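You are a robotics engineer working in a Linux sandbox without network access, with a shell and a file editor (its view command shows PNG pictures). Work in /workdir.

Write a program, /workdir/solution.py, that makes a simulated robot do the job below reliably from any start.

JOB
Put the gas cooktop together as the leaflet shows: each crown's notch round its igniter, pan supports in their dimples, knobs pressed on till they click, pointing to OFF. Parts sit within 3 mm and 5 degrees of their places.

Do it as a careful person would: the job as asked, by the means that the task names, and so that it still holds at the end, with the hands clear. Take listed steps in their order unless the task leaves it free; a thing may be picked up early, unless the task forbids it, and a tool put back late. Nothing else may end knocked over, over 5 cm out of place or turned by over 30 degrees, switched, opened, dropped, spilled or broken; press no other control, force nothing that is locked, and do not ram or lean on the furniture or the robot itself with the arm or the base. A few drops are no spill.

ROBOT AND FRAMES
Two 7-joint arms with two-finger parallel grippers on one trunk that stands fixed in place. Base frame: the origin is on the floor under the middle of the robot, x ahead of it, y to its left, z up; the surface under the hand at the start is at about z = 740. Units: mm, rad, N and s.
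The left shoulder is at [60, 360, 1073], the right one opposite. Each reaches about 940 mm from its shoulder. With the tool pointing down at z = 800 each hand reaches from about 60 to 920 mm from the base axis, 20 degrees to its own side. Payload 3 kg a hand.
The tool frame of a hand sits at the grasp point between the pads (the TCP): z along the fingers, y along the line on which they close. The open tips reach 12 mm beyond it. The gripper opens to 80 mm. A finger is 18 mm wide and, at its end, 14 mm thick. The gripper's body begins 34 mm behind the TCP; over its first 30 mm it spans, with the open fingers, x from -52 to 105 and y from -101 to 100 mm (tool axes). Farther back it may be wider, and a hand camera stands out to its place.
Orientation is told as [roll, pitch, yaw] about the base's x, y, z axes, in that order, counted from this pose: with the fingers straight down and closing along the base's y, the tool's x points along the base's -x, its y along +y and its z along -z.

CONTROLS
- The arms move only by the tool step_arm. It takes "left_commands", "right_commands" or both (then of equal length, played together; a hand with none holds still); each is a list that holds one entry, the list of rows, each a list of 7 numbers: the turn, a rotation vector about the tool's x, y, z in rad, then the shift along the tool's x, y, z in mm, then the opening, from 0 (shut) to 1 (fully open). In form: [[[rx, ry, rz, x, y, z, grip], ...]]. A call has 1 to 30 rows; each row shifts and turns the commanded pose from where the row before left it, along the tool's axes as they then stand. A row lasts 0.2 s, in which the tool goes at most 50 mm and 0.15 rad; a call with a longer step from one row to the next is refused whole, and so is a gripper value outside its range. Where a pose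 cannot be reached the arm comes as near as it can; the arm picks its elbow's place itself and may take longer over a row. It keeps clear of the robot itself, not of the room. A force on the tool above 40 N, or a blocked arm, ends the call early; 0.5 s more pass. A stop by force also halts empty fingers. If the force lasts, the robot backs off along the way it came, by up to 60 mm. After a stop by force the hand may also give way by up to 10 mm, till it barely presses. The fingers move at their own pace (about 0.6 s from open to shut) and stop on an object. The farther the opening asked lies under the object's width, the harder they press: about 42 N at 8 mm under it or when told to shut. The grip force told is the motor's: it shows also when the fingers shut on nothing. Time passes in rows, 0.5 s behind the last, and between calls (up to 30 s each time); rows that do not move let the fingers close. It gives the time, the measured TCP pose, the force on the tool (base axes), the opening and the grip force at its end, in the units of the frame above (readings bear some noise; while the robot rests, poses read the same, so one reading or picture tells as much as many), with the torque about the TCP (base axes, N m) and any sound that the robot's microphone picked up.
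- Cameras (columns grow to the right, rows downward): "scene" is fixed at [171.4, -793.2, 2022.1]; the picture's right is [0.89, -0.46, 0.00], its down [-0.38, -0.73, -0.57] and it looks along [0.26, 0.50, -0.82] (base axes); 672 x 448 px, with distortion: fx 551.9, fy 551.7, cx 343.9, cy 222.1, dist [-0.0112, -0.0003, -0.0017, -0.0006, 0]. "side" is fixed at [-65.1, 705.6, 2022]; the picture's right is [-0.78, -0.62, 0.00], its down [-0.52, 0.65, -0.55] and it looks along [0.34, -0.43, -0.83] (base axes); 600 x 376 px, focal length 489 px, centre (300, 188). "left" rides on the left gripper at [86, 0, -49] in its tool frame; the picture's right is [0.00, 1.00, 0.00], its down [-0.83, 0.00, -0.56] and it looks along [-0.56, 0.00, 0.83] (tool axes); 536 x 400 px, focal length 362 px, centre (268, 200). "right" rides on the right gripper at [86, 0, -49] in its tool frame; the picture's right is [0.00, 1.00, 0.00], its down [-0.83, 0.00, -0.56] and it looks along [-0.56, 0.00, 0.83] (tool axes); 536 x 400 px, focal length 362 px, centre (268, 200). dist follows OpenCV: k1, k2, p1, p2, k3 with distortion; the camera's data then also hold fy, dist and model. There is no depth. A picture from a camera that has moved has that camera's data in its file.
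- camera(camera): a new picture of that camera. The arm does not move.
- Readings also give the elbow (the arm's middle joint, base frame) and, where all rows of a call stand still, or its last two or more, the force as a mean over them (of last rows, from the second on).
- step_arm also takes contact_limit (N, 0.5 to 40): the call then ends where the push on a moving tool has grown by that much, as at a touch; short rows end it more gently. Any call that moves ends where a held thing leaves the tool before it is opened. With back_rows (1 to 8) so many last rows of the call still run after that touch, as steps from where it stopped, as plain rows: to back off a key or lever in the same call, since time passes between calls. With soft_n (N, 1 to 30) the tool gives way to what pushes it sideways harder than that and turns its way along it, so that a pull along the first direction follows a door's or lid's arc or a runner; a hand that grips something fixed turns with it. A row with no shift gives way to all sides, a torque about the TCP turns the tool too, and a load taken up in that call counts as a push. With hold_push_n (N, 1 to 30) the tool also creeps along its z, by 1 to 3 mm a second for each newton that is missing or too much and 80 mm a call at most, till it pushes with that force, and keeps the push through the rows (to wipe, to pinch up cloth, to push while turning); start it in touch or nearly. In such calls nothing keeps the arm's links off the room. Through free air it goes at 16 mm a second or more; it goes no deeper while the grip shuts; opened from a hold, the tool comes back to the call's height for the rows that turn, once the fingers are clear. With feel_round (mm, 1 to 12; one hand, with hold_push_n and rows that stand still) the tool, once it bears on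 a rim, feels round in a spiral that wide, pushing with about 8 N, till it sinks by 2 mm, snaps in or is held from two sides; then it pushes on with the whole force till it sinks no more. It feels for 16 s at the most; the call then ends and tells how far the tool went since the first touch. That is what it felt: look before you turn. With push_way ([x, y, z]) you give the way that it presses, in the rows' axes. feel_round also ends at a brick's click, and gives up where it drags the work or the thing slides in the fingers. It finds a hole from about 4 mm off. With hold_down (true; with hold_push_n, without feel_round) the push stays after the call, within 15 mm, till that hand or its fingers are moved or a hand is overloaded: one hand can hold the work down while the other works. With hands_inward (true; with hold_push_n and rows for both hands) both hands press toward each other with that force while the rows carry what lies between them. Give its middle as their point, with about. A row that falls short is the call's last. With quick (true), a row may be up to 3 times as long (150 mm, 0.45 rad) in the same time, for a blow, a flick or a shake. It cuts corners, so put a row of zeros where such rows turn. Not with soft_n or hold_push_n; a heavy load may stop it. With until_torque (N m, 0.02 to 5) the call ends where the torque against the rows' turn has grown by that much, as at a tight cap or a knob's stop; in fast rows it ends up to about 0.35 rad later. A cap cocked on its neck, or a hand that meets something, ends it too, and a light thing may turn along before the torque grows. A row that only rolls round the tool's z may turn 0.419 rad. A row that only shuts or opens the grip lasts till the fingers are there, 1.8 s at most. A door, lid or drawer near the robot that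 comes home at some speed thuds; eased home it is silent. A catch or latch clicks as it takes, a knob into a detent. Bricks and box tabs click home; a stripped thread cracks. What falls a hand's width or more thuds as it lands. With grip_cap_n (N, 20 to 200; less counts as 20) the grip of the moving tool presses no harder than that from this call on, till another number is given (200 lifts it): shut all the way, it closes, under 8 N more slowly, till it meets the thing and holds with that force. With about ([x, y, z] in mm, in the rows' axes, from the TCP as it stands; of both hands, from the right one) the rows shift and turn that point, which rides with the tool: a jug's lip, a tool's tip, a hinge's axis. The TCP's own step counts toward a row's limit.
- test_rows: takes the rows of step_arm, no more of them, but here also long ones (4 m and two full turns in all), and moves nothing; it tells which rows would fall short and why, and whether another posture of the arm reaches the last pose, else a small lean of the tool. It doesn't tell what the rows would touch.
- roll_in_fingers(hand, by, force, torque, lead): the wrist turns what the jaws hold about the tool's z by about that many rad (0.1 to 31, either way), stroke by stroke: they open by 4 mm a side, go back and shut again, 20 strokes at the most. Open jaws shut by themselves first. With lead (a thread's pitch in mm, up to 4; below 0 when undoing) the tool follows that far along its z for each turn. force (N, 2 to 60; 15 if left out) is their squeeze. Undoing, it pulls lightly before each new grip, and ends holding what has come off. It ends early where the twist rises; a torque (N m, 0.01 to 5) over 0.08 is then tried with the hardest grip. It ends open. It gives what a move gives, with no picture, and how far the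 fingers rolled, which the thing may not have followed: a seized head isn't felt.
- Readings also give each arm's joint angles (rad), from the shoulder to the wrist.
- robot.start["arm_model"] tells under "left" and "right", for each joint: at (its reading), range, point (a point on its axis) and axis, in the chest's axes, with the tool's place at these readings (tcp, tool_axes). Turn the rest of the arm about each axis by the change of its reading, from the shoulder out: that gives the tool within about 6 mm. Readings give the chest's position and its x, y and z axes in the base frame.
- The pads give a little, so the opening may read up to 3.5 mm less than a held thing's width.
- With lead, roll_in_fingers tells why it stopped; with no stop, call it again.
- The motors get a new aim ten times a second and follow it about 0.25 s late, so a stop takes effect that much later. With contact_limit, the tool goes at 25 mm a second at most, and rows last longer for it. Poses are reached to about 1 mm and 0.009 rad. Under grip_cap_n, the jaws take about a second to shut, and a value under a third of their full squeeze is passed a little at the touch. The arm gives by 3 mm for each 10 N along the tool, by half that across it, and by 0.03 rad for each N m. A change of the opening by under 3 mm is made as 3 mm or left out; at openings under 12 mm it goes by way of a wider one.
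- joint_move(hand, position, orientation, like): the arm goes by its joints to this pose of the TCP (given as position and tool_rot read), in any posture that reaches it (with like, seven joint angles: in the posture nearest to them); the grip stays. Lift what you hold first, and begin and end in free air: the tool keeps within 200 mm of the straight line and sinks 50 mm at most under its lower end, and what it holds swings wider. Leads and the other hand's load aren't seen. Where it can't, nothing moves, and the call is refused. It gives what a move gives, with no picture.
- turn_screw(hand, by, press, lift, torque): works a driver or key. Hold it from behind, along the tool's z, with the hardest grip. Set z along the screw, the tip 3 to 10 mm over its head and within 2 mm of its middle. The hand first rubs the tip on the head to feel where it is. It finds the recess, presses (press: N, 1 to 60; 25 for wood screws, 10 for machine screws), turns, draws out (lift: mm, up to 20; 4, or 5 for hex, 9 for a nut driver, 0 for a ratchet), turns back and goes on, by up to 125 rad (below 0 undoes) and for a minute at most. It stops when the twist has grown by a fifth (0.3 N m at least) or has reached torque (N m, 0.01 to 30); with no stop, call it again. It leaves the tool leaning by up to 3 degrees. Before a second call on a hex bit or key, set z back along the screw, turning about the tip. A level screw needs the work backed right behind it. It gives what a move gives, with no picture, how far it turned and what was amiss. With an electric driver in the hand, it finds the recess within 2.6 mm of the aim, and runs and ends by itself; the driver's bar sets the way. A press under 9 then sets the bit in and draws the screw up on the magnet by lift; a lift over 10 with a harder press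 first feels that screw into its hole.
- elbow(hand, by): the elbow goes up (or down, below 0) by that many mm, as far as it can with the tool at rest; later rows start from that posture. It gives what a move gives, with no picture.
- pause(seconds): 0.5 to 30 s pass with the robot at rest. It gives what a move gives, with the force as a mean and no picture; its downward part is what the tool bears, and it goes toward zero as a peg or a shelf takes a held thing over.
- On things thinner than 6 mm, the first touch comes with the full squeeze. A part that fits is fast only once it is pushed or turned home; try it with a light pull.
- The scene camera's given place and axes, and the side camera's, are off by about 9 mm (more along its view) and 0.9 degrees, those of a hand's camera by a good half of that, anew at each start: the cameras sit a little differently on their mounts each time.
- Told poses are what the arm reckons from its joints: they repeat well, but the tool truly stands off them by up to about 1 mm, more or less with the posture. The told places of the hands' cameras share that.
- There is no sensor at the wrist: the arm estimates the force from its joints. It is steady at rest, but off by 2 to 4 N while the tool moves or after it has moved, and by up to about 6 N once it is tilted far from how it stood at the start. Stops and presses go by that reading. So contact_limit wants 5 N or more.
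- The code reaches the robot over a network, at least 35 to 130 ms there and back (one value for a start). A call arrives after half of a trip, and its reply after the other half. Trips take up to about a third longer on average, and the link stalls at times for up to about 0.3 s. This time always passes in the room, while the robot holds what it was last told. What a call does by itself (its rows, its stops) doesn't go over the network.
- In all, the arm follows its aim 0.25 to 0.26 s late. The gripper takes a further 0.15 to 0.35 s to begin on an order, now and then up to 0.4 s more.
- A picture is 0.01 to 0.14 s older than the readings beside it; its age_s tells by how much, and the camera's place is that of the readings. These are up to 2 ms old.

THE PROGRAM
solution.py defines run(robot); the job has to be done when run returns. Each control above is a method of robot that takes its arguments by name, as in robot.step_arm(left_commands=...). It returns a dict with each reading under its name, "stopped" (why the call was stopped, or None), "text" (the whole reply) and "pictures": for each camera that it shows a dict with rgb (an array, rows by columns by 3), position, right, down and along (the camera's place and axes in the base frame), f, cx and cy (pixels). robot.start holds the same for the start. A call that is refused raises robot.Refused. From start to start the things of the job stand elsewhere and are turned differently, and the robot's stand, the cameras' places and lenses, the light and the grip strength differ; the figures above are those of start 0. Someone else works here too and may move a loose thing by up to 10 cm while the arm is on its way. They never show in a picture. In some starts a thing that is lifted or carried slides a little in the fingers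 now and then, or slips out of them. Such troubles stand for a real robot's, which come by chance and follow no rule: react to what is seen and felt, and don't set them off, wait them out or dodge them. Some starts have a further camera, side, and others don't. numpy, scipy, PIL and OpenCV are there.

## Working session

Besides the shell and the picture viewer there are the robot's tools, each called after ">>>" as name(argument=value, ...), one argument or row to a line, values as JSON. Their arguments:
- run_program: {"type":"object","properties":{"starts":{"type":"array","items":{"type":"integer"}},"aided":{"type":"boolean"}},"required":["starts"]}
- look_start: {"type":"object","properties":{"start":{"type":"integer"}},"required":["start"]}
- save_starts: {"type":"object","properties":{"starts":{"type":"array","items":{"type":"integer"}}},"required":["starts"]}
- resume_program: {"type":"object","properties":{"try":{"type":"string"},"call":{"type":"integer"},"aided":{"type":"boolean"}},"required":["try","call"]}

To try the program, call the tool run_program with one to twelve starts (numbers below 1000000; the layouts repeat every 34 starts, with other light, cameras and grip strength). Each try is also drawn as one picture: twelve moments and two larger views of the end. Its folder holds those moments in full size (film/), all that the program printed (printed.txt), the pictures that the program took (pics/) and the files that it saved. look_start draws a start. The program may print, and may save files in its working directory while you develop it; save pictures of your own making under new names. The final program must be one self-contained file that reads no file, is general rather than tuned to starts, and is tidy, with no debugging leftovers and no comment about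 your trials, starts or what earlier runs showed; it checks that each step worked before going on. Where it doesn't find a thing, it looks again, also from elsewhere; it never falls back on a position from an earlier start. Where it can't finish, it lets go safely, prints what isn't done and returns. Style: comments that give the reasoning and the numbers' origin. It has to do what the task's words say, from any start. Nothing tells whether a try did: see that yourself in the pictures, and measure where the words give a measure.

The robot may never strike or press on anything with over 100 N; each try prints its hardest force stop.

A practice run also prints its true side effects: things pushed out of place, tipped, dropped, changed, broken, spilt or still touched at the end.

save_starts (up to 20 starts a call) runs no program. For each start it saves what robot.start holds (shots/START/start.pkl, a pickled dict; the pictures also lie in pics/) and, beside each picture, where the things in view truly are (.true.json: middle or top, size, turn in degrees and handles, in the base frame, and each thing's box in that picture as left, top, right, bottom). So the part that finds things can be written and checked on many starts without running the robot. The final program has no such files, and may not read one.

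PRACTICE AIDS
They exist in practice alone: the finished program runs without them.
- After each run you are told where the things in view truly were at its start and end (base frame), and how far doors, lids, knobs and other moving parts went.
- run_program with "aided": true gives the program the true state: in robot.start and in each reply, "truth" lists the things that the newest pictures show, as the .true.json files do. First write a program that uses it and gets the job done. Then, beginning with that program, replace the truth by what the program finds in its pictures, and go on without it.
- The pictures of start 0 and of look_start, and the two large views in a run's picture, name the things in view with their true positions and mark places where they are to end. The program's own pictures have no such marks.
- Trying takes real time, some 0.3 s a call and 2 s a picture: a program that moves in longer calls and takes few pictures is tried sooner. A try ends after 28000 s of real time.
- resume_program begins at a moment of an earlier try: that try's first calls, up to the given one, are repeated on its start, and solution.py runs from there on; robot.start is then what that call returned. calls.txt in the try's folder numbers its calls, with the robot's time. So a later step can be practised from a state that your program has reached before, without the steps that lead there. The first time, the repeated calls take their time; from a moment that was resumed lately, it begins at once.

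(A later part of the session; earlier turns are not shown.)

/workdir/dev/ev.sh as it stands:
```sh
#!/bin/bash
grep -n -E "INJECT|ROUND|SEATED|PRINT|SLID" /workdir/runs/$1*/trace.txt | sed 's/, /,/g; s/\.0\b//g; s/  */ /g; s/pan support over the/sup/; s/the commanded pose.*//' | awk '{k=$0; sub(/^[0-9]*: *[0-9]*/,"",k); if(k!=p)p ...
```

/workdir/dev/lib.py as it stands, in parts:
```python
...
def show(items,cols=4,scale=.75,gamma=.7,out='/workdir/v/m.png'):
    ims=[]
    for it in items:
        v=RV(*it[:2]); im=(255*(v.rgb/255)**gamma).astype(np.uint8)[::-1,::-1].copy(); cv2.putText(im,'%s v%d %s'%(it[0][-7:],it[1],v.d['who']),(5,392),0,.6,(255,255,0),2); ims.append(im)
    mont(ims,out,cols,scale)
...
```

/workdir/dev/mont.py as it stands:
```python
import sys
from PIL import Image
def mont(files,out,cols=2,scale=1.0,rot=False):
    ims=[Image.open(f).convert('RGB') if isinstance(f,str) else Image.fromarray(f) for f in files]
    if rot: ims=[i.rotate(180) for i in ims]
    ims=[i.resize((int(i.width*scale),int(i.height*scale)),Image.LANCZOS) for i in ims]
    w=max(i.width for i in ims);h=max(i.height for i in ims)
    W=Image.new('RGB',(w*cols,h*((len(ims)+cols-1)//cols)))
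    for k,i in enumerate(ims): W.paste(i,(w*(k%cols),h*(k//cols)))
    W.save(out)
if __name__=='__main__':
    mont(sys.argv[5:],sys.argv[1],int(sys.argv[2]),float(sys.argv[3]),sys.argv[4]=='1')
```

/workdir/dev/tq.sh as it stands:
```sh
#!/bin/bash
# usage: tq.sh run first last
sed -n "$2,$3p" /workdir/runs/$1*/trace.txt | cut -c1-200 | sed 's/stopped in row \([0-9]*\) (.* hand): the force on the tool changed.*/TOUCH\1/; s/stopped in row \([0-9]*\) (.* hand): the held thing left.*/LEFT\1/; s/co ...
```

>>> run_program(
  starts=[135,125,110,111,112,113,114,115,116,117,118,119],
  aided=true,
)

```text
start 135: the program ran to its end; ended at 434 s after 285 calls; force stops 0; side effects: none; picture: runs/026_start135/film.png
truly, at the start (base frame, mm): large burner crown middle [586.0, 374.0, 751.0], turned -40.0 degrees; large burner cap middle [512.0, 512.0, 746.0], turned 88.0 degrees; pan support middle [310.0, 467.0, 762.0], turned -151.0 degrees; spindle seal middle [631.0, -540.0, 744.0], turned 25.0 degrees; small burner crown middle [611.0, -403.0, 751.0], turned -55.0 degrees; small burner cap middle [689.0, -325.0, 746.0], turned -89.0 degrees; pan support middle [434.0, -476.0, 762.0], turned -63.0 degrees; spindle seal middle [614.0, -318.0, 744.0], turned 86.0 degrees; cooktop knob middle [859.0, -258.0, 753.0], turned 55.0 degrees; cooktop knob middle [714.0, -471.0, 753.0], turned 107.0 degrees; leaflet middle [694.0, -29.0, 873.0], turned -94.0 degrees
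truly, at the end (base frame, mm): large burner crown middle [405.0, 160.0, 804.0], turned -90.0 degrees; large burner cap middle [405.0, 161.0, 816.0], turned 49.0 degrees; pan support middle [405.0, 160.0, 812.0], turned -90.0 degrees; spindle seal middle [460.0, -178.0, 794.0], turned 126.0 degrees; small burner crown middle [406.0, -35.0, 804.0], turned -90.0 degrees; small burner cap middle [405.0, -35.0, 816.0], turned -109.0 degrees; pan support middle [405.0, -35.0, 812.0], turned 1.0 degrees; spindle seal middle [350.0, -178.0, 794.0], turned 67.0 degrees; cooktop knob middle [350.0, -178.0, 805.0], turned -89.0 degrees; cooktop knob middle [460.0, -178.0, 805.0], turned -89.0 degrees
far knob: the knob has been moved
The cooktop is put together.
time 434 real 481 cpu 38 calls 285 pics 67

start 125: the program ran to its end; ended at 478 s after 314 calls; force stops 0; side effects: none; picture: runs/026_start125/film.png
truly, at the start (base frame, mm): large burner crown middle [619.0, 271.0, 751.0], turned -95.0 degrees; large burner cap middle [573.0, 429.0, 746.0], turned -135.0 degrees; pan support middle [403.0, 359.0, 762.0], turned 87.0 degrees; spindle seal middle [664.0, -289.0, 744.0], turned 94.0 degrees; small burner crown middle [685.0, -361.0, 751.0], turned 161.0 degrees; small burner cap middle [700.0, -444.0, 746.0], turned -87.0 degrees; pan support middle [400.0, -432.0, 762.0], turned -160.0 degrees; spindle seal middle [776.0, -398.0, 744.0], turned 15.0 degrees; cooktop knob middle [833.0, -323.0, 753.0], turned 143.0 degrees; cooktop knob middle [787.0, -474.0, 753.0], turned -87.0 degrees; leaflet middle [758.0, -16.0, 873.0], turned -102.0 degrees
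truly, at the end (base frame, mm): large burner crown middle [456.0, 110.0, 804.0], turned -91.0 degrees; large burner cap middle [455.0, 110.0, 816.0], turned -176.0 degrees; pan support middle [455.0, 109.0, 812.0], turned 90.0 degrees; spindle seal middle [399.0, -228.0, 794.0], turned 135.0 degrees; small burner crown middle [455.0, -85.0, 804.0], turned -89.0 degrees; small burner cap middle [455.0, -85.0, 816.0], turned -47.0 degrees; pan support middle [455.0, -85.0, 812.0], turned -90.0 degrees; spindle seal middle [510.0, -228.0, 794.0], turned 135.0 degrees; cooktop knob middle [400.0, -228.0, 805.0], turned -90.0 degrees; cooktop knob middle [510.0, -228.0, 805.0], turned -90.0 degrees
The cooktop is put together.
time 478 real 509 cpu 44 calls 314 pics 75

start 110: the program ran to its end; ended at 513 s after 351 calls; force stops 0; side effects: none; picture: runs/026_start110/film.png
truly, at the start (base frame, mm): large burner crown middle [597.0, 364.0, 751.0], turned -147.0 degrees; large burner cap middle [718.0, 378.0, 746.0], turned 23.0 degrees; pan support middle [424.0, 462.0, 762.0], turned 99.0 degrees; spindle seal middle [885.0, -234.0, 744.0], turned -65.0 degrees; small burner crown middle [627.0, -355.0, 751.0], turned -144.0 degrees; small burner cap middle [487.0, -538.0, 746.0], turned 106.0 degrees; pan support middle [429.0, -367.0, 762.0], turned -170.0 degrees; spindle seal middle [720.0, -273.0, 744.0], turned 149.0 degrees; cooktop knob middle [753.0, -497.0, 753.0], turned 121.0 degrees; cooktop knob middle [812.0, -253.0, 753.0], turned -125.0 degrees; leaflet middle [829.0, 73.0, 873.0], turned -105.0 degrees
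truly, at the end (base frame, mm): large burner crown middle [505.0, 160.0, 804.0], turned -90.0 degrees; large burner cap middle [506.0, 160.0, 816.0], turned 3.0 degrees; pan support middle [505.0, 160.0, 812.0], turned 90.0 degrees; spindle seal middle [885.0, -234.0, 744.0], turned -65.0 degrees; small burner crown middle [505.0, -34.0, 804.0], turned -90.0 degrees; small burner cap middle [504.0, -35.0, 816.0], turned 164.0 degrees; pan support middle [506.0, -35.0, 812.0], turned -90.0 degrees; spindle seal middle [560.0, -178.0, 794.0], turned -130.0 degrees; cooktop knob middle [560.0, -178.0, 805.0], turned -91.0 degrees; cooktop knob middle [812.0, -253.0, 753.0], turned -125.0 degrees
small cap: the right arm was stopped: stopped in row 4 (right hand): the held thing left the tool; the commanded pose is now the measured one
near seal: no hand can get at the spindle seal
near seal: no hand can get at the spindle seal
near seal: no hand can get at the spindle seal
near seal: no hand can get at the spindle seal
near seal: no hand can get at the spindle seal
near seal: no hand can get at the spindle seal
near seal: no hand can get at the spindle seal
near seal: no hand can get at the spindle seal
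near seal: no hand can get at the spindle seal
near seal: no hand can get at the spindle seal
near seal: no hand can get at the spindle seal
near seal: no hand can get at the spindle seal
Not done: near seal, near knob
time 512 real 596 cpu 107 calls 351 pics 88

start 111: the program ran to its end; ended at 608 s after 393 calls; force stops 0; side effects: none; picture: runs/026_start111/film.png
truly, at the start (base frame, mm): large burner crown middle [725.0, 305.0, 751.0], turned -108.0 degrees; large burner cap middle [708.0, 418.0, 746.0], turned 106.0 degrees; pan support middle [486.0, 425.0, 762.0], turned -152.0 degrees; spindle seal middle [818.0, -270.0, 744.0], turned -162.0 degrees; small burner crown middle [854.0, -366.0, 751.0], turned -90.0 degrees; small burner cap middle [875.0, -491.0, 746.0], turned 6.0 degrees; pan support middle [509.0, -424.0, 762.0], turned -96.0 degrees; spindle seal middle [618.0, -589.0, 744.0], turned 144.0 degrees; cooktop knob middle [732.0, -442.0, 753.0], turned 180.0 degrees; cooktop knob middle [684.0, -353.0, 753.0], turned 159.0 degrees
truly, at the end (base frame, mm): large burner crown middle [555.0, 110.0, 804.0], turned -90.0 degrees; large burner cap middle [555.0, 110.0, 816.0], turned 66.0 degrees; pan support middle [554.0, 109.0, 812.0], turned 180.0 degrees; spindle seal middle [500.0, -228.0, 794.0], turned -77.0 degrees; small burner crown middle [929.0, -385.0, 751.0], turned -91.0 degrees; small burner cap middle [875.0, -491.0, 746.0], turned 6.0 degrees; pan support middle [509.0, -424.0, 762.0], turned -96.0 degrees; spindle seal middle [610.0, -228.0, 794.0], turned -177.0 degrees; cooktop knob middle [610.0, -228.0, 805.0], turned -89.0 degrees; cooktop knob middle [500.0, -228.0, 805.0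], turned -90.0 degrees
large crown: the left arm was stopped: stopped in row 5 (left hand): the held thing left the tool; the commanded pose is now the measured one
small crown: the small crown has been moved
small crown: the right arm finds no free way
small crown: the right arm finds no free way
small crown: the right arm finds no free way
small crown: the right arm finds no free way
small crown: the right arm finds no free way
small crown: the right arm finds no free way
small crown: the right arm finds no free way
small crown: the right arm finds no free way
small crown: the right arm finds no free way
small crown: the right arm finds no free way
small crown: the right arm finds no free way
near seal: the right arm was stopped: stopped in row 13 (right hand): the held thing left the tool; the commanded pose is now the measured one
Not done: small crown, small cap, pan support over the small burner
time 608 real 675 cpu 79 calls 393 pics 92

start 112: the program ran to its end; ended at 763 s after 508 calls; force stops 0; side effects: none; picture: runs/026_start112/film.png
truly, at the start (base frame, mm): large burner crown middle [662.0, 314.0, 751.0], turned 174.0 degrees; large burner cap middle [680.0, 493.0, 746.0], turned 66.0 degrees; pan support middle [421.0, 536.0, 762.0], turned 169.0 degrees; spindle seal middle [651.0, -27.0, 744.0], turned -108.0 degrees; small burner crown middle [541.0, -264.0, 751.0], turned 108.0 degrees; small burner cap middle [666.0, -244.0, 746.0], turned 45.0 degrees; pan support middle [377.0, -392.0, 762.0], turned 96.0 degrees; spindle seal middle [547.0, -332.0, 744.0], turned 176.0 degrees; cooktop knob middle [516.0, -493.0, 753.0], turned 20.0 degrees; cooktop knob middle [762.0, -267.0, 753.0], turned 28.0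 degrees; leaflet middle [801.0, 33.0, 873.0], turned -96.0 degrees
truly, at the end (base frame, mm): large burner crown middle [456.0, 210.0, 804.0], turned -90.0 degrees; large burner cap middle [455.0, 210.0, 816.0], turned 27.0 degrees; pan support middle [455.0, 210.0, 812.0], turned 90.0 degrees; spindle seal middle [400.0, -128.0, 794.0], turned -48.0 degrees; small burner crown middle [455.0, 15.0, 804.0], turned -90.0 degrees; small burner cap middle [454.0, 15.0, 816.0], turned 5.0 degrees; pan support middle [456.0, 15.0, 812.0], turned 180.0 degrees; spindle seal middle [510.0, -127.0, 794.0], turned -104.0 degrees; cooktop knob middle [510.0, -246.0, 753.0], turned -109.0 degrees; cooktop knob middle [762.0, -267.0, 753.0], turned 28.0 degrees
large crown: the large crown has been moved
large cap: the left arm was stopped: stopped in row 4 (left hand): the held thing left the tool; the commanded pose is now the measured one
far knob: the right arm was stopped: stopped in row 14 (right hand): the held thing left the tool; the commanded pose is now the measured one
far knob: the knob has been moved
far knob: the right arm finds no free way
far knob: the right arm finds no free way
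far knob: the right arm finds no free way
far knob: the right arm finds no free way
far knob: the right arm finds no free way
far knob: the right arm finds no free way
far knob: the right arm finds no free way
far knob: the right arm finds no free way
far knob: the right arm finds no free way
far knob: the right arm finds no free way
near knob: the right arm finds no free way
near knob: the right arm finds no free way
near knob: the right arm finds no free way
near knob: the right arm finds no free way
near knob: the right arm finds no free way
near knob: the right arm finds no free way
near knob: the right arm finds no free way
near knob: the right arm finds no free way
near knob: the right arm finds no free way
near knob: the right arm finds no free way
near knob: the right arm finds no free way
near knob: the right arm finds no free way
Not done: far knob, near knob
time 763 real 809 cpu 173 calls 508 pics 137

start 113: the program ran to its end; ended at 570 s after 366 calls; force stops 0; side effects: none; picture: runs/026_start113/film.png
truly, at the start (base frame, mm): large burner crown middle [821.0, 325.0, 751.0], turned -160.0 degrees; large burner cap middle [661.0, 498.0, 746.0], turned 173.0 degrees; pan support middle [443.0, 468.0, 762.0], turned 88.0 degrees; spindle seal middle [688.0, -475.0, 744.0], turned 9.0 degrees; small burner crown middle [466.0, -270.0, 751.0], turned 26.0 degrees; small burner cap middle [808.0, -247.0, 746.0], turned -92.0 degrees; pan support middle [419.0, -429.0, 762.0], turned -100.0 degrees; spindle seal middle [612.0, -333.0, 744.0], turned -102.0 degrees; cooktop knob middle [605.0, -479.0, 753.0], turned 97.0 degrees; cooktop knob middle [903.0, -290.0, 753.0], turned 144.0 degrees; leaflet middle [784.0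, 39.0, 873.0], turned -93.0 degrees
truly, at the end (base frame, mm): large burner crown middle [505.0, 160.0, 804.0], turned -89.0 degrees; large burner cap middle [505.0, 161.0, 816.0], turned 133.0 degrees; pan support middle [506.0, 160.0, 812.0], turned 90.0 degrees; spindle seal middle [560.0, -177.0, 794.0], turned 88.0 degrees; small burner crown middle [505.0, -35.0, 804.0], turned -90.0 degrees; small burner cap middle [505.0, -35.0, 816.0], turned -132.0 degrees; pan support middle [506.0, -35.0, 812.0], turned 180.0 degrees; spindle seal middle [450.0, -177.0, 794.0], turned -90.0 degrees; cooktop knob middle [560.0, -178.0, 805.0], turned -91.0 degrees; cooktop knob middle [450.0, -178.0, 805.0], turned -90.0 degrees
small crown: the right arm was stopped: stopped in row 5 (right hand): the held thing left the tool; the commanded pose is now the measured one
far seal: the right arm was stopped: stopped in row 9 (right hand): the held thing left the tool; the commanded pose is now the measured one
far seal: the right arm was stopped: stopped in row 9 (right hand): the held thing left the tool; the commanded pose is now the measured one
The cooktop is put together.
time 570 real 613 cpu 48 calls 366 pics 79

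start 114: the program ran to its end; ended at 448 s after 294 calls; force stops 0; side effects: none; picture: runs/026_start114/film.png
truly, at the start (base frame, mm): large burner crown middle [759.0, 323.0, 751.0], turned 1.0 degrees; large burner cap middle [637.0, 377.0, 746.0], turned -31.0 degrees; pan support middle [467.0, 337.0, 762.0], turned -98.0 degrees; spindle seal middle [900.0, -362.0, 744.0], turned -110.0 degrees; small burner crown middle [684.0, -342.0, 751.0], turned -131.0 degrees; small burner cap middle [564.0, -579.0, 746.0], turned -162.0 degrees; pan support middle [488.0, -433.0, 762.0], turned 176.0 degrees; spindle seal middle [787.0, -482.0, 744.0], turned 103.0 degrees; cooktop knob middle [668.0, -542.0, 753.0], turned 38.0 degrees; cooktop knob middle [775.0, -418.0, 753.0], turned -15.0 degrees
truly, at the end (base frame, mm): large burner crown middle [555.0, 110.0, 804.0], turned -90.0 degrees; large burner cap middle [554.0, 110.0, 816.0], turned -51.0 degrees; pan support middle [555.0, 110.0, 812.0], turned 0.0 degrees; spindle seal middle [500.0, -228.0, 794.0], turned -95.0 degrees; small burner crown middle [556.0, -85.0, 804.0], turned -90.0 degrees; small burner cap middle [555.0, -85.0, 816.0], turned -82.0 degrees; pan support middle [556.0, -85.0, 812.0], turned -180.0 degrees; spindle seal middle [610.0, -228.0, 794.0], turned -137.0 degrees; cooktop knob middle [500.0, -228.0, 805.0], turned -90.0 degrees; cooktop knob middle [610.0, -228.0, 805.0], turned -89.0 degrees
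The cooktop is put together.
time 448 real 476 cpu 32 calls 294 pics 70

start 115: the program ran to its end; ended at 410 s after 274 calls; force stops 0; side effects: none; picture: runs/026_start115/film.png
truly, at the start (base frame, mm): large burner crown middle [367.0, 451.0, 751.0], turned 44.0 degrees; large burner cap middle [586.0, 582.0, 746.0], turned -12.0 degrees; pan support middle [428.0, 617.0, 762.0], turned -89.0 degrees; spindle seal middle [716.0, -258.0, 744.0], turned 16.0 degrees; small burner crown middle [686.0, -417.0, 751.0], turned -126.0 degrees; small burner cap middle [546.0, -361.0, 746.0], turned 14.0 degrees; pan support middle [301.0, -273.0, 762.0], turned -113.0 degrees; spindle seal middle [531.0, -250.0, 744.0], turned 64.0 degrees; cooktop knob middle [596.0, -142.0, 753.0], turned 164.0 degrees; cooktop knob middle [496.0, -192.0, 753.0], turned -72.0 degrees; leaflet middle [721.0, 141.0, 873.0], turned -97.0 degrees
truly, at the end (base frame, mm): large burner crown middle [406.0, 261.0, 804.0], turned -89.0 degrees; large burner cap middle [405.0, 261.0, 816.0], turned -53.0 degrees; pan support middle [406.0, 260.0, 812.0], turned -90.0 degrees; small burner crown middle [406.0, 65.0, 804.0], turned -90.0 degrees; small burner cap middle [405.0, 66.0, 816.0], turned 74.0 degrees; pan support middle [405.0, 65.0, 812.0], turned 180.0 degrees; spindle seal middle [350.0, -78.0, 794.0], turned 164.0 degrees; cooktop knob middle [350.0, -78.0, 805.0], turned -88.0 degrees; cooktop knob middle [460.0, -78.0, 805.0], turned -89.0 degrees
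The cooktop is put together.
time 410 real 475 cpu 32 calls 274 pics 66

start 116: the program ran to its end; ended at 437 s after 282 calls; force stops 0; side effects: none; picture: runs/026_start116/film.png
truly, at the start (base frame, mm): large burner crown middle [732.0, 377.0, 751.0], turned 48.0 degrees; large burner cap middle [732.0, 622.0, 746.0], turned -176.0 degrees; pan support middle [525.0, 443.0, 762.0], turned -81.0 degrees; spindle seal middle [768.0, -368.0, 744.0], turned -44.0 degrees; small burner crown middle [659.0, -232.0, 751.0], turned -172.0 degrees; small burner cap middle [749.0, -437.0, 746.0], turned -10.0 degrees; pan support middle [467.0, -326.0, 762.0], turned -90.0 degrees; spindle seal middle [723.0, -280.0, 744.0], turned 169.0 degrees; cooktop knob middle [884.0, -235.0, 753.0], turned 162.0 degrees; cooktop knob middle [648.0, -382.0, 753.0], turned -161.0 degrees; leaflet middle [860.0, 25.0, 873.0], turned -92.0 degrees
truly, at the end (base frame, mm): large burner crown middle [555.0, 210.0, 804.0], turned -90.0 degrees; large burner cap middle [555.0, 210.0, 816.0], turned 144.0 degrees; pan support middle [556.0, 210.0, 812.0], turned 0.0 degrees; spindle seal middle [610.0, -128.0, 794.0], turned 35.0 degrees; small burner crown middle [555.0, 16.0, 804.0], turned -90.0 degrees; small burner cap middle [555.0, 16.0, 816.0], turned -10.0 degrees; pan support middle [555.0, 16.0, 812.0], turned 0.0 degrees; spindle seal middle [500.0, -128.0, 794.0], turned 168.0 degrees; cooktop knob middle [500.0, -128.0, 805.0], turned -90.0 degrees; cooktop knob middle [610.0, -128.0, 805.0], turned -90.0 degrees
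The cooktop is put together.
time 437 real 502 cpu 42 calls 282 pics 68

start 117: the program ran to its end; ended at 401 s after 260 calls; force stops 0; side effects: none; picture: runs/026_start117/film.png
truly, at the start (base frame, mm): large burner crown middle [647.0, 508.0, 751.0], turned 85.0 degrees; large burner cap middle [498.0, 569.0, 746.0], turned -113.0 degrees; pan support middle [312.0, 560.0, 762.0], turned -174.0 degrees; spindle seal middle [781.0, -119.0, 744.0], turned 35.0 degrees; small burner crown middle [602.0, -456.0, 751.0], turned -159.0 degrees; small burner cap middle [464.0, -406.0, 746.0], turned 93.0 degrees; pan support middle [311.0, -259.0, 762.0], turned -102.0 degrees; spindle seal middle [550.0, -224.0, 744.0], turned 121.0 degrees; cooktop knob middle [525.0, -319.0, 753.0], turned 120.0 degrees; cooktop knob middle [640.0, -113.0, 753.0], turned 7.0 degrees; leaflet middle [768.0, 176.0, 873.0], turned -77.0 degrees
truly, at the end (base frame, mm): large burner crown middle [405.0, 260.0, 804.0], turned -90.0 degrees; large burner cap middle [405.0, 260.0, 816.0], turned -153.0 degrees; pan support middle [405.0, 261.0, 812.0], turned 180.0 degrees; spindle seal middle [350.0, -78.0, 794.0], turned 36.0 degrees; small burner crown middle [406.0, 65.0, 804.0], turned -90.0 degrees; small burner cap middle [405.0, 65.0, 816.0], turned 153.0 degrees; pan support middle [405.0, 65.0, 812.0], turned 180.0 degrees; spindle seal middle [460.0, -78.0, 794.0], turned 142.0 degrees; cooktop knob middle [460.0, -78.0, 805.0], turned -90.0 degrees; cooktop knob middle [350.0, -78.0, 805.0], turned -91.0 degrees
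The cooktop is put together.
time 401 real 476 cpu 31 calls 260 pics 63

start 118: the program ran to its end; ended at 466 s after 301 calls; force stops 0; side effects: none; picture: runs/026_start118/film.png
truly, at the start (base frame, mm): large burner crown middle [636.0, 282.0, 751.0], turned 25.0 degrees; large burner cap middle [743.0, 237.0, 746.0], turned -98.0 degrees; pan support middle [423.0, 279.0, 762.0], turned 180.0 degrees; spindle seal middle [856.0, -476.0, 744.0], turned -158.0 degrees; small burner crown middle [645.0, -396.0, 751.0], turned -34.0 degrees; small burner cap middle [624.0, -521.0, 746.0], turned 123.0 degrees; pan support middle [445.0, -536.0, 762.0], turned 106.0 degrees; spindle seal middle [721.0, -598.0, 744.0], turned 20.0 degrees; cooktop knob middle [845.0, -561.0, 753.0], turned -54.0 degrees; cooktop knob middle [359.0, -378.0, 753.0], turned -130.0 degrees; leaflet middle [828.0, -51.0, 873.0], turned -90.0 degrees
truly, at the end (base frame, mm): large burner crown middle [505.0, 60.0, 804.0], turned -90.0 degrees; large burner cap middle [505.0, 59.0, 816.0], turned -39.0 degrees; pan support middle [505.0, 61.0, 812.0], turned 180.0 degrees; spindle seal middle [449.0, -278.0, 794.0], turned -79.0 degrees; small burner crown middle [505.0, -135.0, 804.0], turned -90.0 degrees; small burner cap middle [505.0, -135.0, 816.0], turned 163.0 degrees; pan support middle [505.0, -134.0, 812.0], turned 180.0 degrees; spindle seal middle [560.0, -278.0, 794.0], turned -20.0 degrees; cooktop knob middle [450.0, -278.0, 805.0], turned -90.0 degrees; cooktop knob middle [560.0, -278.0, 805.0], turned -89.0 degrees
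The cooktop is put together.
time 466 real 512 cpu 38 calls 301 pics 72

start 119: the program ran to its end; ended at 528 s after 351 calls; force stops 0; side effects: none; picture: runs/026_start119/film.png
truly, at the start (base frame, mm): large burner crown middle [595.0, 483.0, 751.0], turned 88.0 degrees; large burner cap middle [484.0, 503.0, 746.0], turned -145.0 degrees; pan support middle [311.0, 516.0, 762.0], turned -98.0 degrees; spindle seal middle [525.0, -257.0, 744.0], turned -139.0 degrees; small burner crown middle [336.0, -174.0, 751.0], turned 89.0 degrees; small burner cap middle [615.0, -421.0, 746.0], turned -48.0 degrees; pan support middle [337.0, -359.0, 762.0], turned 37.0 degrees; spindle seal middle [631.0, -266.0, 744.0], turned 17.0 degrees; cooktop knob middle [882.0, -225.0, 753.0], turned 9.0 degrees; cooktop knob middle [647.0, -345.0, 753.0], turned 90.0 degrees; leaflet middle [769.0, 133.0, 873.0], turned -108.0 degrees
truly, at the end (base frame, mm): large burner crown middle [405.0, 260.0, 804.0], turned -90.0 degrees; large burner cap middle [404.0, 261.0, 816.0], turned 176.0 degrees; pan support middle [405.0, 261.0, 812.0], turned 180.0 degrees; spindle seal middle [460.0, -77.0, 794.0], turned -99.0 degrees; small burner crown middle [406.0, 65.0, 804.0], turned -90.0 degrees; small burner cap middle [405.0, 65.0, 816.0], turned -8.0 degrees; pan support middle [404.0, 65.0, 812.0], turned 90.0 degrees; spindle seal middle [350.0, -78.0, 794.0], turned 118.0 degrees; cooktop knob middle [350.0, -78.0, 805.0], turned -91.0 degrees; cooktop knob middle [460.0, -78.0, 805.0], turned -91.0 degrees
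small crown: the small crown has been moved
near knob: the knob doesn't sit right
The cooktop is put together.
time 528 real 576 cpu 48 calls 351 pics 80
```

```bash
cd /workdir; for s in 110 111 112 119; do echo == $s; bash dev/ev.sh 026_start$s 260 | head -24; done
```

```text
== 110
77: 105 SEATED large crown [([505,160,804],-90,0,[793,815])]
107: 135 SEATED small crown [([505,-34,804],-90,0,[793,815])]
137: 166 SEATED large cap [([506,160,816],3,0,[810,822])]
151: 186 PRINT small cap: the right arm was stopped: stopped in row 4 (right hand): the held thing left the tool; 
159: 194 ROUND small cap [486,-538,843] [([489.3,-532.7,747.5],0,1)] [([506,160,816],0),([489,-533,746],0)]
189: 223 SEATED small cap [([504,-35,816],164,0,[810,822])]
219: 253 SEATED sup large burner [([505,160,812],90,0,[790,834])]
248: 283 SEATED sup small burner [([506,-35,812],-90,0,[790,834])]
277: 313 SEATED far seal [([560,-178,794],-130,0,[790,799])]
285: 328 ROUND spindle seal [886,-234,744] [([886,-233.6,744.3],0,1)] [([885,-234,744],0),([560,-178,794],0)]
286: 328 PRINT near seal: no hand can get at the spindle seal
293: 340 ROUND spindle seal [886,-234,744] [([886,-233.3,744.3],0,0.98)] [([885,-234,744],0),([560,-178,794],0)]
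294: 340 PRINT near seal: no hand can get at the spindle seal
301: 351 ROUND spindle seal [886,-233,744] [([886.1,-233.4,744.3],0,1)] [([885,-234,744],0),([560,-178,794],0)]
302: 351 PRINT near seal: no hand can get at the spindle seal
309: 362 ROUND spindle seal [886,-233,744] [([886,-233.3,744.3],0,1)] [([885,-234,744],0),([560,-178,794],0)]
310: 362 PRINT near seal: no hand can get at the spindle seal
317: 374 ROUND spindle seal [886,-233,744] [([886.1,-233.5,744.3],0,1)] [([885,-234,744],0),([560,-178,794],0)]
318: 374 PRINT near seal: no hand can get at the spindle seal
325: 386 ROUND spindle seal [886,-234,744] [([886,-233.4,744.3],0,1)] [([885,-234,744],0),([560,-178,794],0)]
326: 386 PRINT near seal: no hand can get at the spindle seal
333: 398 ROUND spindle seal [886,-233,744] [([886,-233.3,744.3],0,0.97)] [([885,-234,744],0),([560,-178,794],0)]
334: 398 PRINT near seal: no hand can get at the spindle seal
341: 410 ROUND spindle seal [886,-233,744] [([886,-233.5,744.3],0,1)] [([885,-234,744],0),([560,-178,794],0)]
== 111
66: 93 PRINT large crown: the left arm was stopped: stopped in row 5 (left hand): the held thing left the tool; 
74: 101 ROUND large crown [714,294,836] [([796.2,364.6,747],180,0.86)] []
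139: 203 SEATED large crown [([555,110,804],-90,0,[793,815])]
161: 228 ROUND small crown [853,-366,755] [] [([555,110,804],0),([929,-385,751],0)]
162: 228 PRINT small crown: the small crown has been moved
167: 234 PRINT small crown: the right arm finds no free way
246: 348 SEATED large cap [([555,110,816],66,0,[810,822])]
269: 372 SEATED sup large burner [([554,109,812],180,0,[790,834])]
295: 406 SEATED far seal [([610,-228,794],-177,0,[790,799])]
307: 426 PRINT near seal: the right arm was stopped: stopped in row 13 (right hand): the held thing left the tool; 
315: 437 ROUND spindle seal [653,-436,790] [([650,-434.4,744.3],0,0.95)] []
373: 525 SEATED near seal [([500,-228,794],-77,0,[790,799])]
406: 563 SEATED far knob [([610,-228,805],-89,0,[792,818])]
436: 591 SEATED near knob [([500,-228,805],-90,0,[792,818])]
450: 608 PRINT Not done: small crown,small cap,sup small burner
== 112
64: 92 ROUND large crown [662,315,755] [([698.4,365,755],0,0.8)] [([699,364,751],0),([541,-264,751],0)]
65: 92 PRINT large crown: the large crown has been moved
89: 118 SEATED large crown [([456,210,804],-90,0,[793,815])]
121: 156 SEATED small crown [([455,15,804],-90,0,[793,815])]
135: 176 PRINT large cap: the left arm was stopped: stopped in row 4 (left hand): the held thing left the tool; 
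143: 184 ROUND large cap [680,493,843] [([681.4,491.4,747.5],0,1)] [([681,492,746],0),([666,-244,746],0)]
168: 213 SEATED large cap [([455,210,816],27,0,[810,822])]
199: 245 SEATED small cap [([454,15,816],5,0,[810,822])]
224: 276 SEATED sup large burner [([455,210,812],90,0,[790,834])]
249: 306 SEATED sup small burner [([456,15,812],180,0,[790,834])]
278: 335 SEATED far seal [([510,-127,794],-104,0,[790,799])]
317: 395 SEATED near seal [([400,-128,794],-48,0,[790,799])]
331: 418 PRINT far knob: the right arm was stopped: stopped in row 14 (right hand): the held thing left the tool; 
340: 431 ROUND knob [510,-221,851] [([762.3,-266.9,754],0,0.97),([510.7,-244.9,759.6],0,0.83)] [([510,-246,753],0),([762,-267,753],0)]
352: 467 ROUND knob [511,-245,760] [([762.3,-266.9,754],0,0.97)] [([510,-246,753],0),([762,-267,753],0)]
353: 467 PRINT far knob: the knob has been moved
360: 497 PRINT far knob: the right arm finds no free way
430: 614 PRINT near knob: the right arm finds no free way
528: 763 PRINT Not done: far knob,near knob
== 119
83: 103 SEATED large crown [([405,260,804],-91,0,[793,815])]
109: 135 ROUND small crown [337,-172,755] [([246.3,-181.3,755],0,0.88)] [([405,260,804],0),([245,-181,751],0)]
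110: 135 PRINT small crown: the small crown has been moved
145: 173 SEATED small crown [([406,65,804],-90,0,[793,815])]
169: 197 SEATED large cap [([404,261,816],176,0,[810,822])]
195: 228 SEATED small cap [([405,65,816],-8,0,[810,822])]
220: 258 SEATED sup large burner [([405,261,812],180,0,[790,834])]
259: 302 SEATED sup small burner [([404,65,812],90,0,[790,834])]
285: 332 SEATED far seal [([460,-77,794],-99,0,[790,799])]
311: 366 SEATED near seal [([350,-78,794],118,0,[790,799])]
337: 398 SEATED far knob [([460,-78,805],-91,0,[792,818])]
391: 473 ROUND knob [350,-78,805] [([349.9,-78,805.5],1,0.9)] [([350,-78,805],0),([460,-78,805],0)]
392: 473 PRINT near knob: the knob doesn't sit right
419: 512 SEATED near knob [([350,-78,805],-91,0,[792,818])]
439: 528 PRINT The cooktop is put together.
```

```bash
cd /workdir && for s in 111 112; do echo == $s; grep -n "test_rows" runs/026_start$s/trace.txt | cut -c1-330 | awk '{k=$0; sub(/^[0-9]*: *[0-9]*/,"",k); if(k!=p)print; p=k}' | head -8; done; grep -A12 SURVEY runs/026_start110/trace.txt
```

```text
== 111
== 112
   62 SURVEY leaflet [738.2, 98.8, 740.0] rpy[0.0, -0.0, -15.4] 
      spindle seal [720.0, -272.0] 0 m1.00 
      small cap [488.0, -538.0] 0 m1.00 
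      spindle seal [886.0, -234.0] 0 m1.00 
      large cap [718.0, 379.0] 0 m1.00 
      pan support [424.0, 463.0] 9 m0.99 
      pan support [430.0, -366.0] 10 m0.99 
      knob [812.0, -252.0] -36 m0.97 
      knob [754.0, -497.0] -150 m0.96 
      small crown [627.0, -354.0] 126 m0.88 
      large crown [597.0, 366.0] 122 m0.88
   84  #59 take l 15  [597.1, 365.4, 829.3] [-0.3, 0.0, -68.2] f [-0.1, -0.5, 2.5] w 79.9 e [254.0, 375.0, 1335.0]  
   85  #60 take l 2  [597.0, 365.4, 829.5] [-0.2, 0.0, -68.2] f [-0.1, -0.5, 2.3] w 79.9 e [254.0, 375.0, 1335.0]  
```

```bash
cd /workdir && bash dev/tq.sh 026_start111 140 175; echo; bash dev/tq.sh 026_start112 317 375; echo; bash dev/tq.sh 026_start119 337 392 | grep -v LOOK
```

```text
 205 #129 ELBOW r 0 [554.1,110,868.4] [0.3,0.2,19.8] f [1,-0.5,-2] w 79.7 e [246,-183,1276] by 46 [0.8,0.6,0,1.7,0,0.8,0.4] 
 210 #131 take r 21 [853.6,-366.3,832.2] [-0.3,0,20] f [0.5,1.9,-1.2] w 79.7 e [382,-356,1126] 
 212 #132 take r 2 [853.6,-366.3,832.3] [-0.3,0,20] f [0.4,1.9,-1.3] w 66.7 e [382,-356,1126] 
 212 LOOK v030 watch
 212 fit refit m0.88 n279 d [-0.7,0.1,0] rpy[0,0,0] -> [852.7,-365.6,740] 180
 212 fit watch m0.82 n313 d [0,0,0] rpy[0,0,0.2] -> [852.7,-365.6,740] -179.8
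 213 #134 close_on r 3 [852.4,-365.5,832.4] [0.2,-0.1,20] f [0.2,1.9,-1.7] w 66.7 e [382,-357,1128] 
 217 #135 close_on r 17 {'cl': 8} [852.4,-365.6,759.9] [0.2,-0.1,20] f [1.1,0,-1.1] w 66.7 e [387,-358,1075] 
 217 LOOK v031 close_on
 217 fit refit m0.04 n195 d [-0.4,0.2,0] rpy[0,0,0] -> [852.4,-365.4,740] -179.8
 218 #137 close_on r 4 [852.5,-364.7,832.9] [0.2,-0.1,20] f [0,0.8,-0.2] w 66.7 e [382,-357,1128] 
 220 #139 take r 3 [852.8,-365.5,830.6] [-0.3,0,20.5] f [0.1,1,-0.4] w 66.7 e [382,-356,1127] 
 221 #140 take r 2 [852.8,-365.6,830.6] [-0.3,0,20.5] f [0.1,1,-0.4] w 66.7 e [382,-356,1127] 
 221 LOOK v032 watch
 221 fit refit m0.02 n281 d [0.3,-1.9,0] rpy[0,0,0] -> [853.1,-367.5,740] -179.8
 224 #143 views_round r 9 [698.6,-409.7,1018.1] [-0.2,26.2,-0.3] f [2.6,0.3,-2.5] w 66.7 e [322,-358,1268] 
 225 #144 views_round r 2 [698.6,-409.6,1018.2] [-0.2,26.2,-0.3] f [2.6,0.4,-2.3] w 79.7 e [322,-358,1268] 
 225 LOOK v033 views_round
 227 #147 views_round r 5 [698.7,-319.7,1018.5] [0.1,26.4,-0.7] f [2.7,1,-1.2] w 79.7 e [320,-331,1268] 
 228 #148 views_round r 2 [698.6,-319.9,1018.4] [0.1,26.5,-0.7] f [2.6,0.9,-1.3] w 79.7 e [320,-331,1268] 
 228 LOOK v034 views_round
 228 ROUND small crown [853,-366,755] [] [([555,110,804],0),([929,-385,751],0)]
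 228 PRINT small crown: the small crown has been moved
 230 #151 look_from r 9 [501.1,-175.8,1185.2] [0.2,29.1,0.1] f [2.6,1.5,-2.6] w 79.7 e [156,-327,1383] 
 230 LOOK v035 look_from
 234 #154 look_from r 10 [501.1,-515.3,1185.6] [0,29.6,0] f [2,1.4,-1.7] w 79.7 e [153,-382,1385] 
 234 LOOK v036 look_from
 234 PRINT small crown: the right arm finds no free way
 239 #157 look_from r 10 [499.8,-173.7,1184.6] [-0.1,29.1,0] f [1.5,1.2,-1.3] w 79.7 e [156,-327,1383] 
 239 LOOK v037 look_from
 243 #160 look_from r 10 [501.9,-514.6,1185.1] [-0.1,29.1,0] f [2.2,1.8,-2.6] w 79.7 e [152,-382,1386] 
 243 LOOK v038 look_from
 243 PRINT small crown: the right arm finds no free way
 247 #163 look_from r 10 [500.6,-174.5,1185.6] [0.1,29.6,0.1] f [1,-0.3,-0.5] w 79.7 e [159,-328,1383] 
 247 LOOK v039 look_from
 251 #166 look_from r 10 [501,-515.1,1185.7] [-0.1,29.1,0] f [2.6,1.9,-1.6] w 79.7 e [151,-383,1386] 

 395 SEATED near seal [([400,-128,794],-48,0,[790,799])]
 401 #260 take r 23 [517.6,-492.8,833.4] [0.2,0,-70.1] f [-0.2,-0.6,-0.7] w 37.7 e [203,-432,1357] 
 402 #261 take r 2 [517.6,-492.7,833.5] [0.2,0,-70.1] f [-0.2,-0.6,-0.7] w 50 e [203,-432,1357] 
 402 LOOK v061 watch
 402 fit refit m0.91 n120 d [-0.1,-0.3,0] rpy[0,0,0] -> [516.6,-492.6,740] 110
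 402 fit watch m0.91 n148 d [0,0,0] rpy[0,0,0] -> [516.6,-492.7,740] 110
 404 #263 close_on r 3 [516.4,-492.8,833.3] [-0.3,0.1,-70.1] f [-0.4,-0.4,-0.8] w 50 e [203,-432,1358] 
 408 #264 close_on r 17 {'cl': 8} [516.4,-492.4,763.5] [0.1,0.1,-69.6] f [-0.1,-0.6,-0.1] w 50 e [252,-454,1320] 
 408 LOOK v062 close_on
 408 fit refit m0.86 n136 d [-0.2,-0.2,0] rpy[0,0,0] -> [516.4,-492.8,740] 110
 410 #266 clasp r 2 [516.4,-492.4,763.5] [0.1,0.1,-69.6] f [-0.1,-0.5,-0.2] w 33.7 e [252,-454,1320] 
 410 TOOK far knob right c3.5 [516.6,-492.7,763] [-70,0,0] direct
 415 #268 line_up r 22 [513.6,-337.4,845.8] [-0.2,0.3,70.9] f [-1.2,-1.2,-0.7] w 33.7 e [197,-421,1363] 
 418 #269 line_up r 21 [510.4,-220.9,851.3] [0.1,0,177.3] f [0.5,-0.3,-0.9] w 0 e [231,-461,1332] thud LEFT14
 418 PRINT far knob: the right arm was stopped: LEFT14
 420 #270 empty_hands r 3 [510.4,-220.9,851.3] [0.1,0,177.3] f [0.3,-0.5,-1] w 0 e [231,-460,1332] 
 421 #271 ELBOW r 0 [510.5,-220.9,851.3] [0,0,177.3] f [0,-0.4,-0.2] w 0 e [213,-381,1361] by 72 [-0.5,0.3,0.8,2.5,-0.4,0.5,-2.5] 
 427 #273 views_round r 25 [580.5,-261.4,1018.4] [-0.3,26.3,17.1] f [-0.1,0.4,-1.1] w 0 e [231,-363,1351] 
 429 #274 views_round r 2 [580.5,-261.4,1018.3] [-0.3,26.3,17.1] f [0.1,0.4,-1.2] w 79.9 e [231,-363,1351] 
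 429 LOOK v063 views_round
 430 #277 views_round r 5 [545.5,-147.7,1017.7] [0.2,26.3,17.3] f [0.5,0.5,-0.6] w 79.9 e [233,-341,1350] 
 431 #278 views_round r 2 [545.6,-148,1017.7] [0.2,26.3,17.3] f [0.5,0.4,-0.7] w 79.9 e [233,-341,1350] 
 431 LOOK v064 views_round
 431 ROUND knob [510,-221,851] [([762.3,-266.9,754],0,0.97),([510.7,-244.9,759.6],0,0.83)] [([510,-246,753],0),([762,-267,753],0)]
 458 #281 take r 12 [510.4,-244.6,838.3] [-0.1,0.1,73.9] f [-1.1,-0.3,0] w 79.9 e [215,-372,1360] 
 460 #282 take r 2 [510.3,-244.6,838.4] [-0.1,0.1,73.9] f [-1.2,-0.3,-0.1] w 50 e [215,-372,1360] 
 460 LOOK v065 watch
 460 fit refit m0.37 n120 d [-0.3,-2.9,0] rpy[0,0,0] -> [510.3,-247.8,745.6] -16
 460 fit refit m0.37 n128 d [-2.5,-8.2,0] rpy[0,0,0] -> [508.1,-253,771.6] 16
 463 #285 views_round r 13 [579.2,-289.4,1018.7] [0.2,26.3,14.5] f [0.5,-0.1,-1.2] w 50 e [225,-370,1355] 
 464 #286 views_round r 2 [579.1,-289.4,1018.7] [0.2,26.3,14.5] f [0.5,-0.1,-1.1] w 79.9 e [225,-370,1355] 
 464 LOOK v066 views_round
 466 #289 views_round r 5 [549,-173.5,1016.9] [-0.1,26.3,14.3] f [0.9,-0.5,-0.2] w 79.9 e [227,-347,1354] 
 467 #290 views_round r 2 [549,-173.7,1017] [-0.1,26.3,14.3] f [0.8,-0.5,-0.2] w 79.9 e [227,-347,1354] 
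 467 LOOK v067 views_round
 467 ROUND knob [511,-245,760] [([762.3,-266.9,754],0,0.97)] [([510,-246,753],0),([762,-267,753],0)]
 467 PRINT far knob: the knob has been moved
 490 #293 look_from r 7 [500.7,-99.6,1185.3] [-0.2,29,0] f [-0.1,0.4,-0.3] w 79.9 e [190,-328,1371] 
 490 LOOK v068 look_from
 494 #296 look_from r 10 [500,-415,1184.7] [0.2,29.1,0.2] f [0.6,0.9,-1] w 79.9 e [134,-365,1391] 
 494 LOOK v069 look_from
 497 #299 look_from r 7 [711.3,-415.5,1199.7] [-0.1,14.7,-0.2] f [0.7,-0.3,-0.6] w 79.9 e [316,-397,1272] 
 497 LOOK v070 look_from
 497 PRINT far knob: the right arm finds no free way
 501 #302 look_from r 11 [501.9,-99.9,1185.8] [0.1,28.7,0] f [0.2,0.6,-1.1] w 79.9 e [187,-325,1372] 
 501 LOOK v071 look_from
 506 #305 look_from r 9 [499.7,-415.3,1185] [-0.1,29.5,-0.1] f [0.6,0.4,-0.4] w 79.9 e [135,-366,1391] 
 506 LOOK v072 look_from
 509 #308 look_from r 7 [711.4,-415,1200.8] [0.2,14.2,0.1] f [-0.9,0.1,-0.8] w 79.9 e [314,-395,1276] 
 509 LOOK v073 look_from
 509 PRINT far knob: the right arm finds no free way
 514 #311 look_from r 11 [501.2,-99,1184.7] [-0.2,29.2,-0.3] f [0.4,-0.9,-1.1] w 79.9 e [188,-323,1371] 
 514 LOOK v074 look_from
 518 #314 look_from r 10 [501.5,-416,1185.7] [0.2,29.2,0.4] f [0.3,0.6,-0.4] w 79.9 e [136,-366,1391] 
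 518 LOOK v075 look_from
 521 #317 look_from r 7 [710.6,-414.8,1200.9] [-0.1,14.2,-0.2] f [0.2,-0.2,0.8] w 79.9 e [312,-394,1279] 
 521 LOOK v076 look_from
 521 PRINT far knob: the right arm finds no free way
 525 #320 look_from r 11 [500.7,-99.9,1184.9] [-0.2,29.4,-0.2] f [1.4,0,0.2] w 79.9 e [187,-322,1371] 

 398 SEATED far knob [([460,-78,805],-91,0,[792,818])]
 405 #273 take r 23 [880.6,-224.7,835.2] [-0.3,-22.9,12.2] f [-0.9,-2.6,0.8] w 49.7 e [375,-334,1157] 
 406 #274 take r 2 [880.5,-224.9,835.3] [-0.3,-22.8,12.2] f [-0.9,-2.6,0.9] w 49.7 e [375,-335,1157] 
 406 fit refit m0.72 n153 d [-0.5,-0.3,0] rpy[0,0,0] -> [881,-225.2,740] 102
 406 fit watch m0.78 n187 d [0,0,0] rpy[0,0,-0.8] -> [881,-225.2,740] 101.2
 408 #276 close_on r 3 [879.6,-225.5,835.4] [0,-22.9,11.2] f [-0.3,-3.5,0.1] w 49.7 e [374,-335,1159] 
 412 #277 close_on r 16 {'cl': 8} [879.9,-225.1,766.7] [0,-22.9,11.2] f [0.8,-1.2,1.3] w 49.7 e [383,-330,1108] 
 412 fit refit m0.67 n147 d [0.3,0.2,0] rpy[0,0,0] -> [881.3,-225.1,740] 101.2
 413 #279 close_on r 3 {'cl': 8} [880.8,-225.1,765.1] [-0.1,-23.4,11.3] f [0,-1,0.5] w 49.7 e [383,-330,1107] 
 414 #280 clasp r 2 [880.8,-225.1,765.1] [-0.1,-23.4,11.3] f [0,-1.1,0.4] w 33.5 e [383,-330,1107] 
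 414 TOOK near knob right c15.6 [879.7,-225.5,765.5] [11.2,23,0] STAGE
 421 #282 set_aside r 17 [604.3,-180.1,795.1] [0.1,-23.5,89.8] f [0.5,-0.9,1.5] w 33.5 e [311,-478,1245] 
 423 #283 put_down r 11 {'cl': 6} [604.5,-180.3,765.2] [0.1,-23.5,89.7] f [0.2,-0.8,2.1] w 33.5 e [324,-474,1227] stopped in row 10 (right hand): the force on the tool chan
 424 #284 let_go r 2 [604.5,-180.3,765.2] [0.1,-23.5,89.7] f [0.3,-0.6,1.4] w 49.4 e [324,-474,1227] 
 426 #285 let_go r 6 [604.2,-180.2,819.5] [0.1,-23.5,89.7] f [-0.8,-1.8,0.5] w 49.4 e [300,-480,1260] 
 428 #286 ELBOW r 0 [604.4,-180,819.7] [0.1,-23.6,89.7] f [0.8,-1.3,1.1] w 49.4 e [288,-380,1306] by 91 [-0.3,0.5,0.5,2.2,0.3,0.4,-1.7] 
 434 #288 take r 26 [604.5,-179.8,833.2] [0,-0.2,-60.2] f [-0.5,-0.2,0.5] w 49.4 e [244,-246,1317] 
 435 #289 take r 2 [604.5,-179.9,833.3] [0,-0.2,-60.1] f [-0.7,-0.3,0.5] w 49.4 e [244,-246,1317] 
 435 fit refit m0.83 n127 d [-0.1,0.4,0] rpy[0,0,0] -> [604.4,-179.4,740] 179.7
 435 fit watch m0.86 n158 d [0,0,0] rpy[0,0,0.5] -> [604.4,-179.4,740] 178.2
 436 #291 close_on r 3 [604.6,-179.5,833.4] [0,-0.2,-61.9] f [-0.2,0.1,0.4] w 49.4 e [244,-245,1317] 
 440 #292 close_on r 17 {'cl': 8} [604.6,-179,762.9] [0.2,0.3,-61.9] f [-0.1,-0.9,1.8] w 49.4 e [278,-230,1278] 
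 440 fit refit m0.70 n126 d [0.1,-0.1,0] rpy[0,0,0] -> [604.5,-179.4,740] 178.2
 442 #294 clasp r 2 [604.6,-179,762.9] [0.2,0.3,-61.9] f [-0.1,-0.9,1.9] w 33.5 e [278,-230,1278] 
 442 TOOK near knob right c2.7 [604.4,-179.4,763] [-61.8,0,0] direct
 446 #296 line_up r 17 [461.3,-173.4,848] [0.1,0.5,41] f [0.6,0.6,0] w 33.5 e [173,-303,1374] 
 450 #297 line_up r 16 [349.4,-77.4,850.8] [-0.1,0.2,119.7] f [0.3,-1.4,-0.3] w 33.5 e [132,-293,1384] 
 450 fit check_hold m0.99 n72 d [0,-0.1,-0.1] rpy[0,0,0] -> [349.2,-77.2,827.8] -0.2
 450 hold [-0.4,0,23] part [349.2,-77.2,827.8] rpy[0,0,-0.2] [([349,-77,841],-91,0,[828,854])]
 450 fit plate_in m0.73 n110 d [0.3,-0.8,0.2] rpy[0,0,0] -> [405.2,64.7,790.2] 0
 451 #299 line_up r 3 [350.3,-79,845.1] [0,0.3,120.2] f [-0.9,-0.5,-0.3] w 33.5 e [137,-290,1383] 
 454 #300 put_home r 16 {'cl': 6} [350.5,-78.9,825.2] [-0.1,0.3,120.2] f [0.2,-0.4,0.5] w 33.3 e [155,-279,1375] stopped in row 10 (right hand): the force on the tool chang
 459 #301 put_home r 10 {'hold_push_n': 6,'feel_round': 4} [349.8,-78.4,816.3] [-0.3,0.3,120] f [2.3,-1.1,1.6] w 33.3 e [162,-273,1371] stopped in row 10 (right hand): it sank and 
 462 #302 put_home r 18 {'cl': 30} [350,-78.4,814.2] [-0.3,0.3,120.1] f [1.2,0.2,1.6] w 33.3 e [164,-272,1370] snap stopped in row 14 (right hand): the force on the tool c
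 463 #303 let_go r 2 [350,-78.4,814.2] [-0.2,0.3,120.1] f [1.1,-0.1,1] w 49.1 e [164,-272,1370] 
 465 #304 let_go r 6 [349.3,-78.6,868.7] [-0.2,0.3,120.1] f [-0.5,0.5,-0.8] w 49.1 e [117,-304,1390] 
 465 fit plate_in m0.83 n111 d [0.1,-0.8,0.3] rpy[0,0,0] -> [405,64.7,790.3] 0
 465 fit seen_home m0.97 n178 d [-0.2,0.2,-0.3] rpy[0.6,0.6,-6.8] -> [349.8,-78.1,791.9] -6.8
 466 #306 inspect r 3 [349.2,-78.7,908.9] [-0.2,0.3,120.1] f [-1.4,-0.6,-2.1] w 49.1 e [84,-326,1397] 
 466 fit plate_in m0.89 n166 d [0,-0.9,-0.3] rpy[0,0,0] -> [404.8,64.6,789.7] 0
 466 fit seen_home m0.99 n133 d [-0.4,0.5,-1.1] rpy[0.4,0.5,-6.7] -> [349.4,-77.9,790.7] -6.7
 469 #309 views_round r 12 [430.9,-83.1,1018.4] [-0.1,26.2,44.1] f [0.3,-2,0.8] w 49.1 e [148,-298,1381] 
 471 #310 views_round r 2 [430.9,-83.1,1018.4] [-0.1,26.2,44.1] f [0.3,-2,0.8] w 80.1 e [148,-298,1381] 
 472 #313 views_round r 5 [347.6,3.5,1017.4] [-0.1,26.2,44.1] f [-0.1,0.7,0.1] w 80.1 e [135,-282,1381] 
 473 #314 views_round r 2 [347.6,3.4,1017.5] [-0.1,26.2,44.1] f [0,0.7,0.1] w 80.1 e [135,-282,1381] 
 473 ROUND knob [350,-78,805] [([349.9,-78,805.5],1,0.9)] [([350,-78,805],0),([460,-78,805],0)]
 473 PRINT near knob: the knob doesn't sit right
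```

```bash
cd /workdir && python - <<'E'
import sys; sys.path.insert(0,'dev')
from lib import *
show([('026_start111',33),('026_start111',34),('026_start112',63),('026_start112',64),('026_start112',65),('026_start112',66)],cols=3,scale=.8)
E
```

```text
(no output)
```

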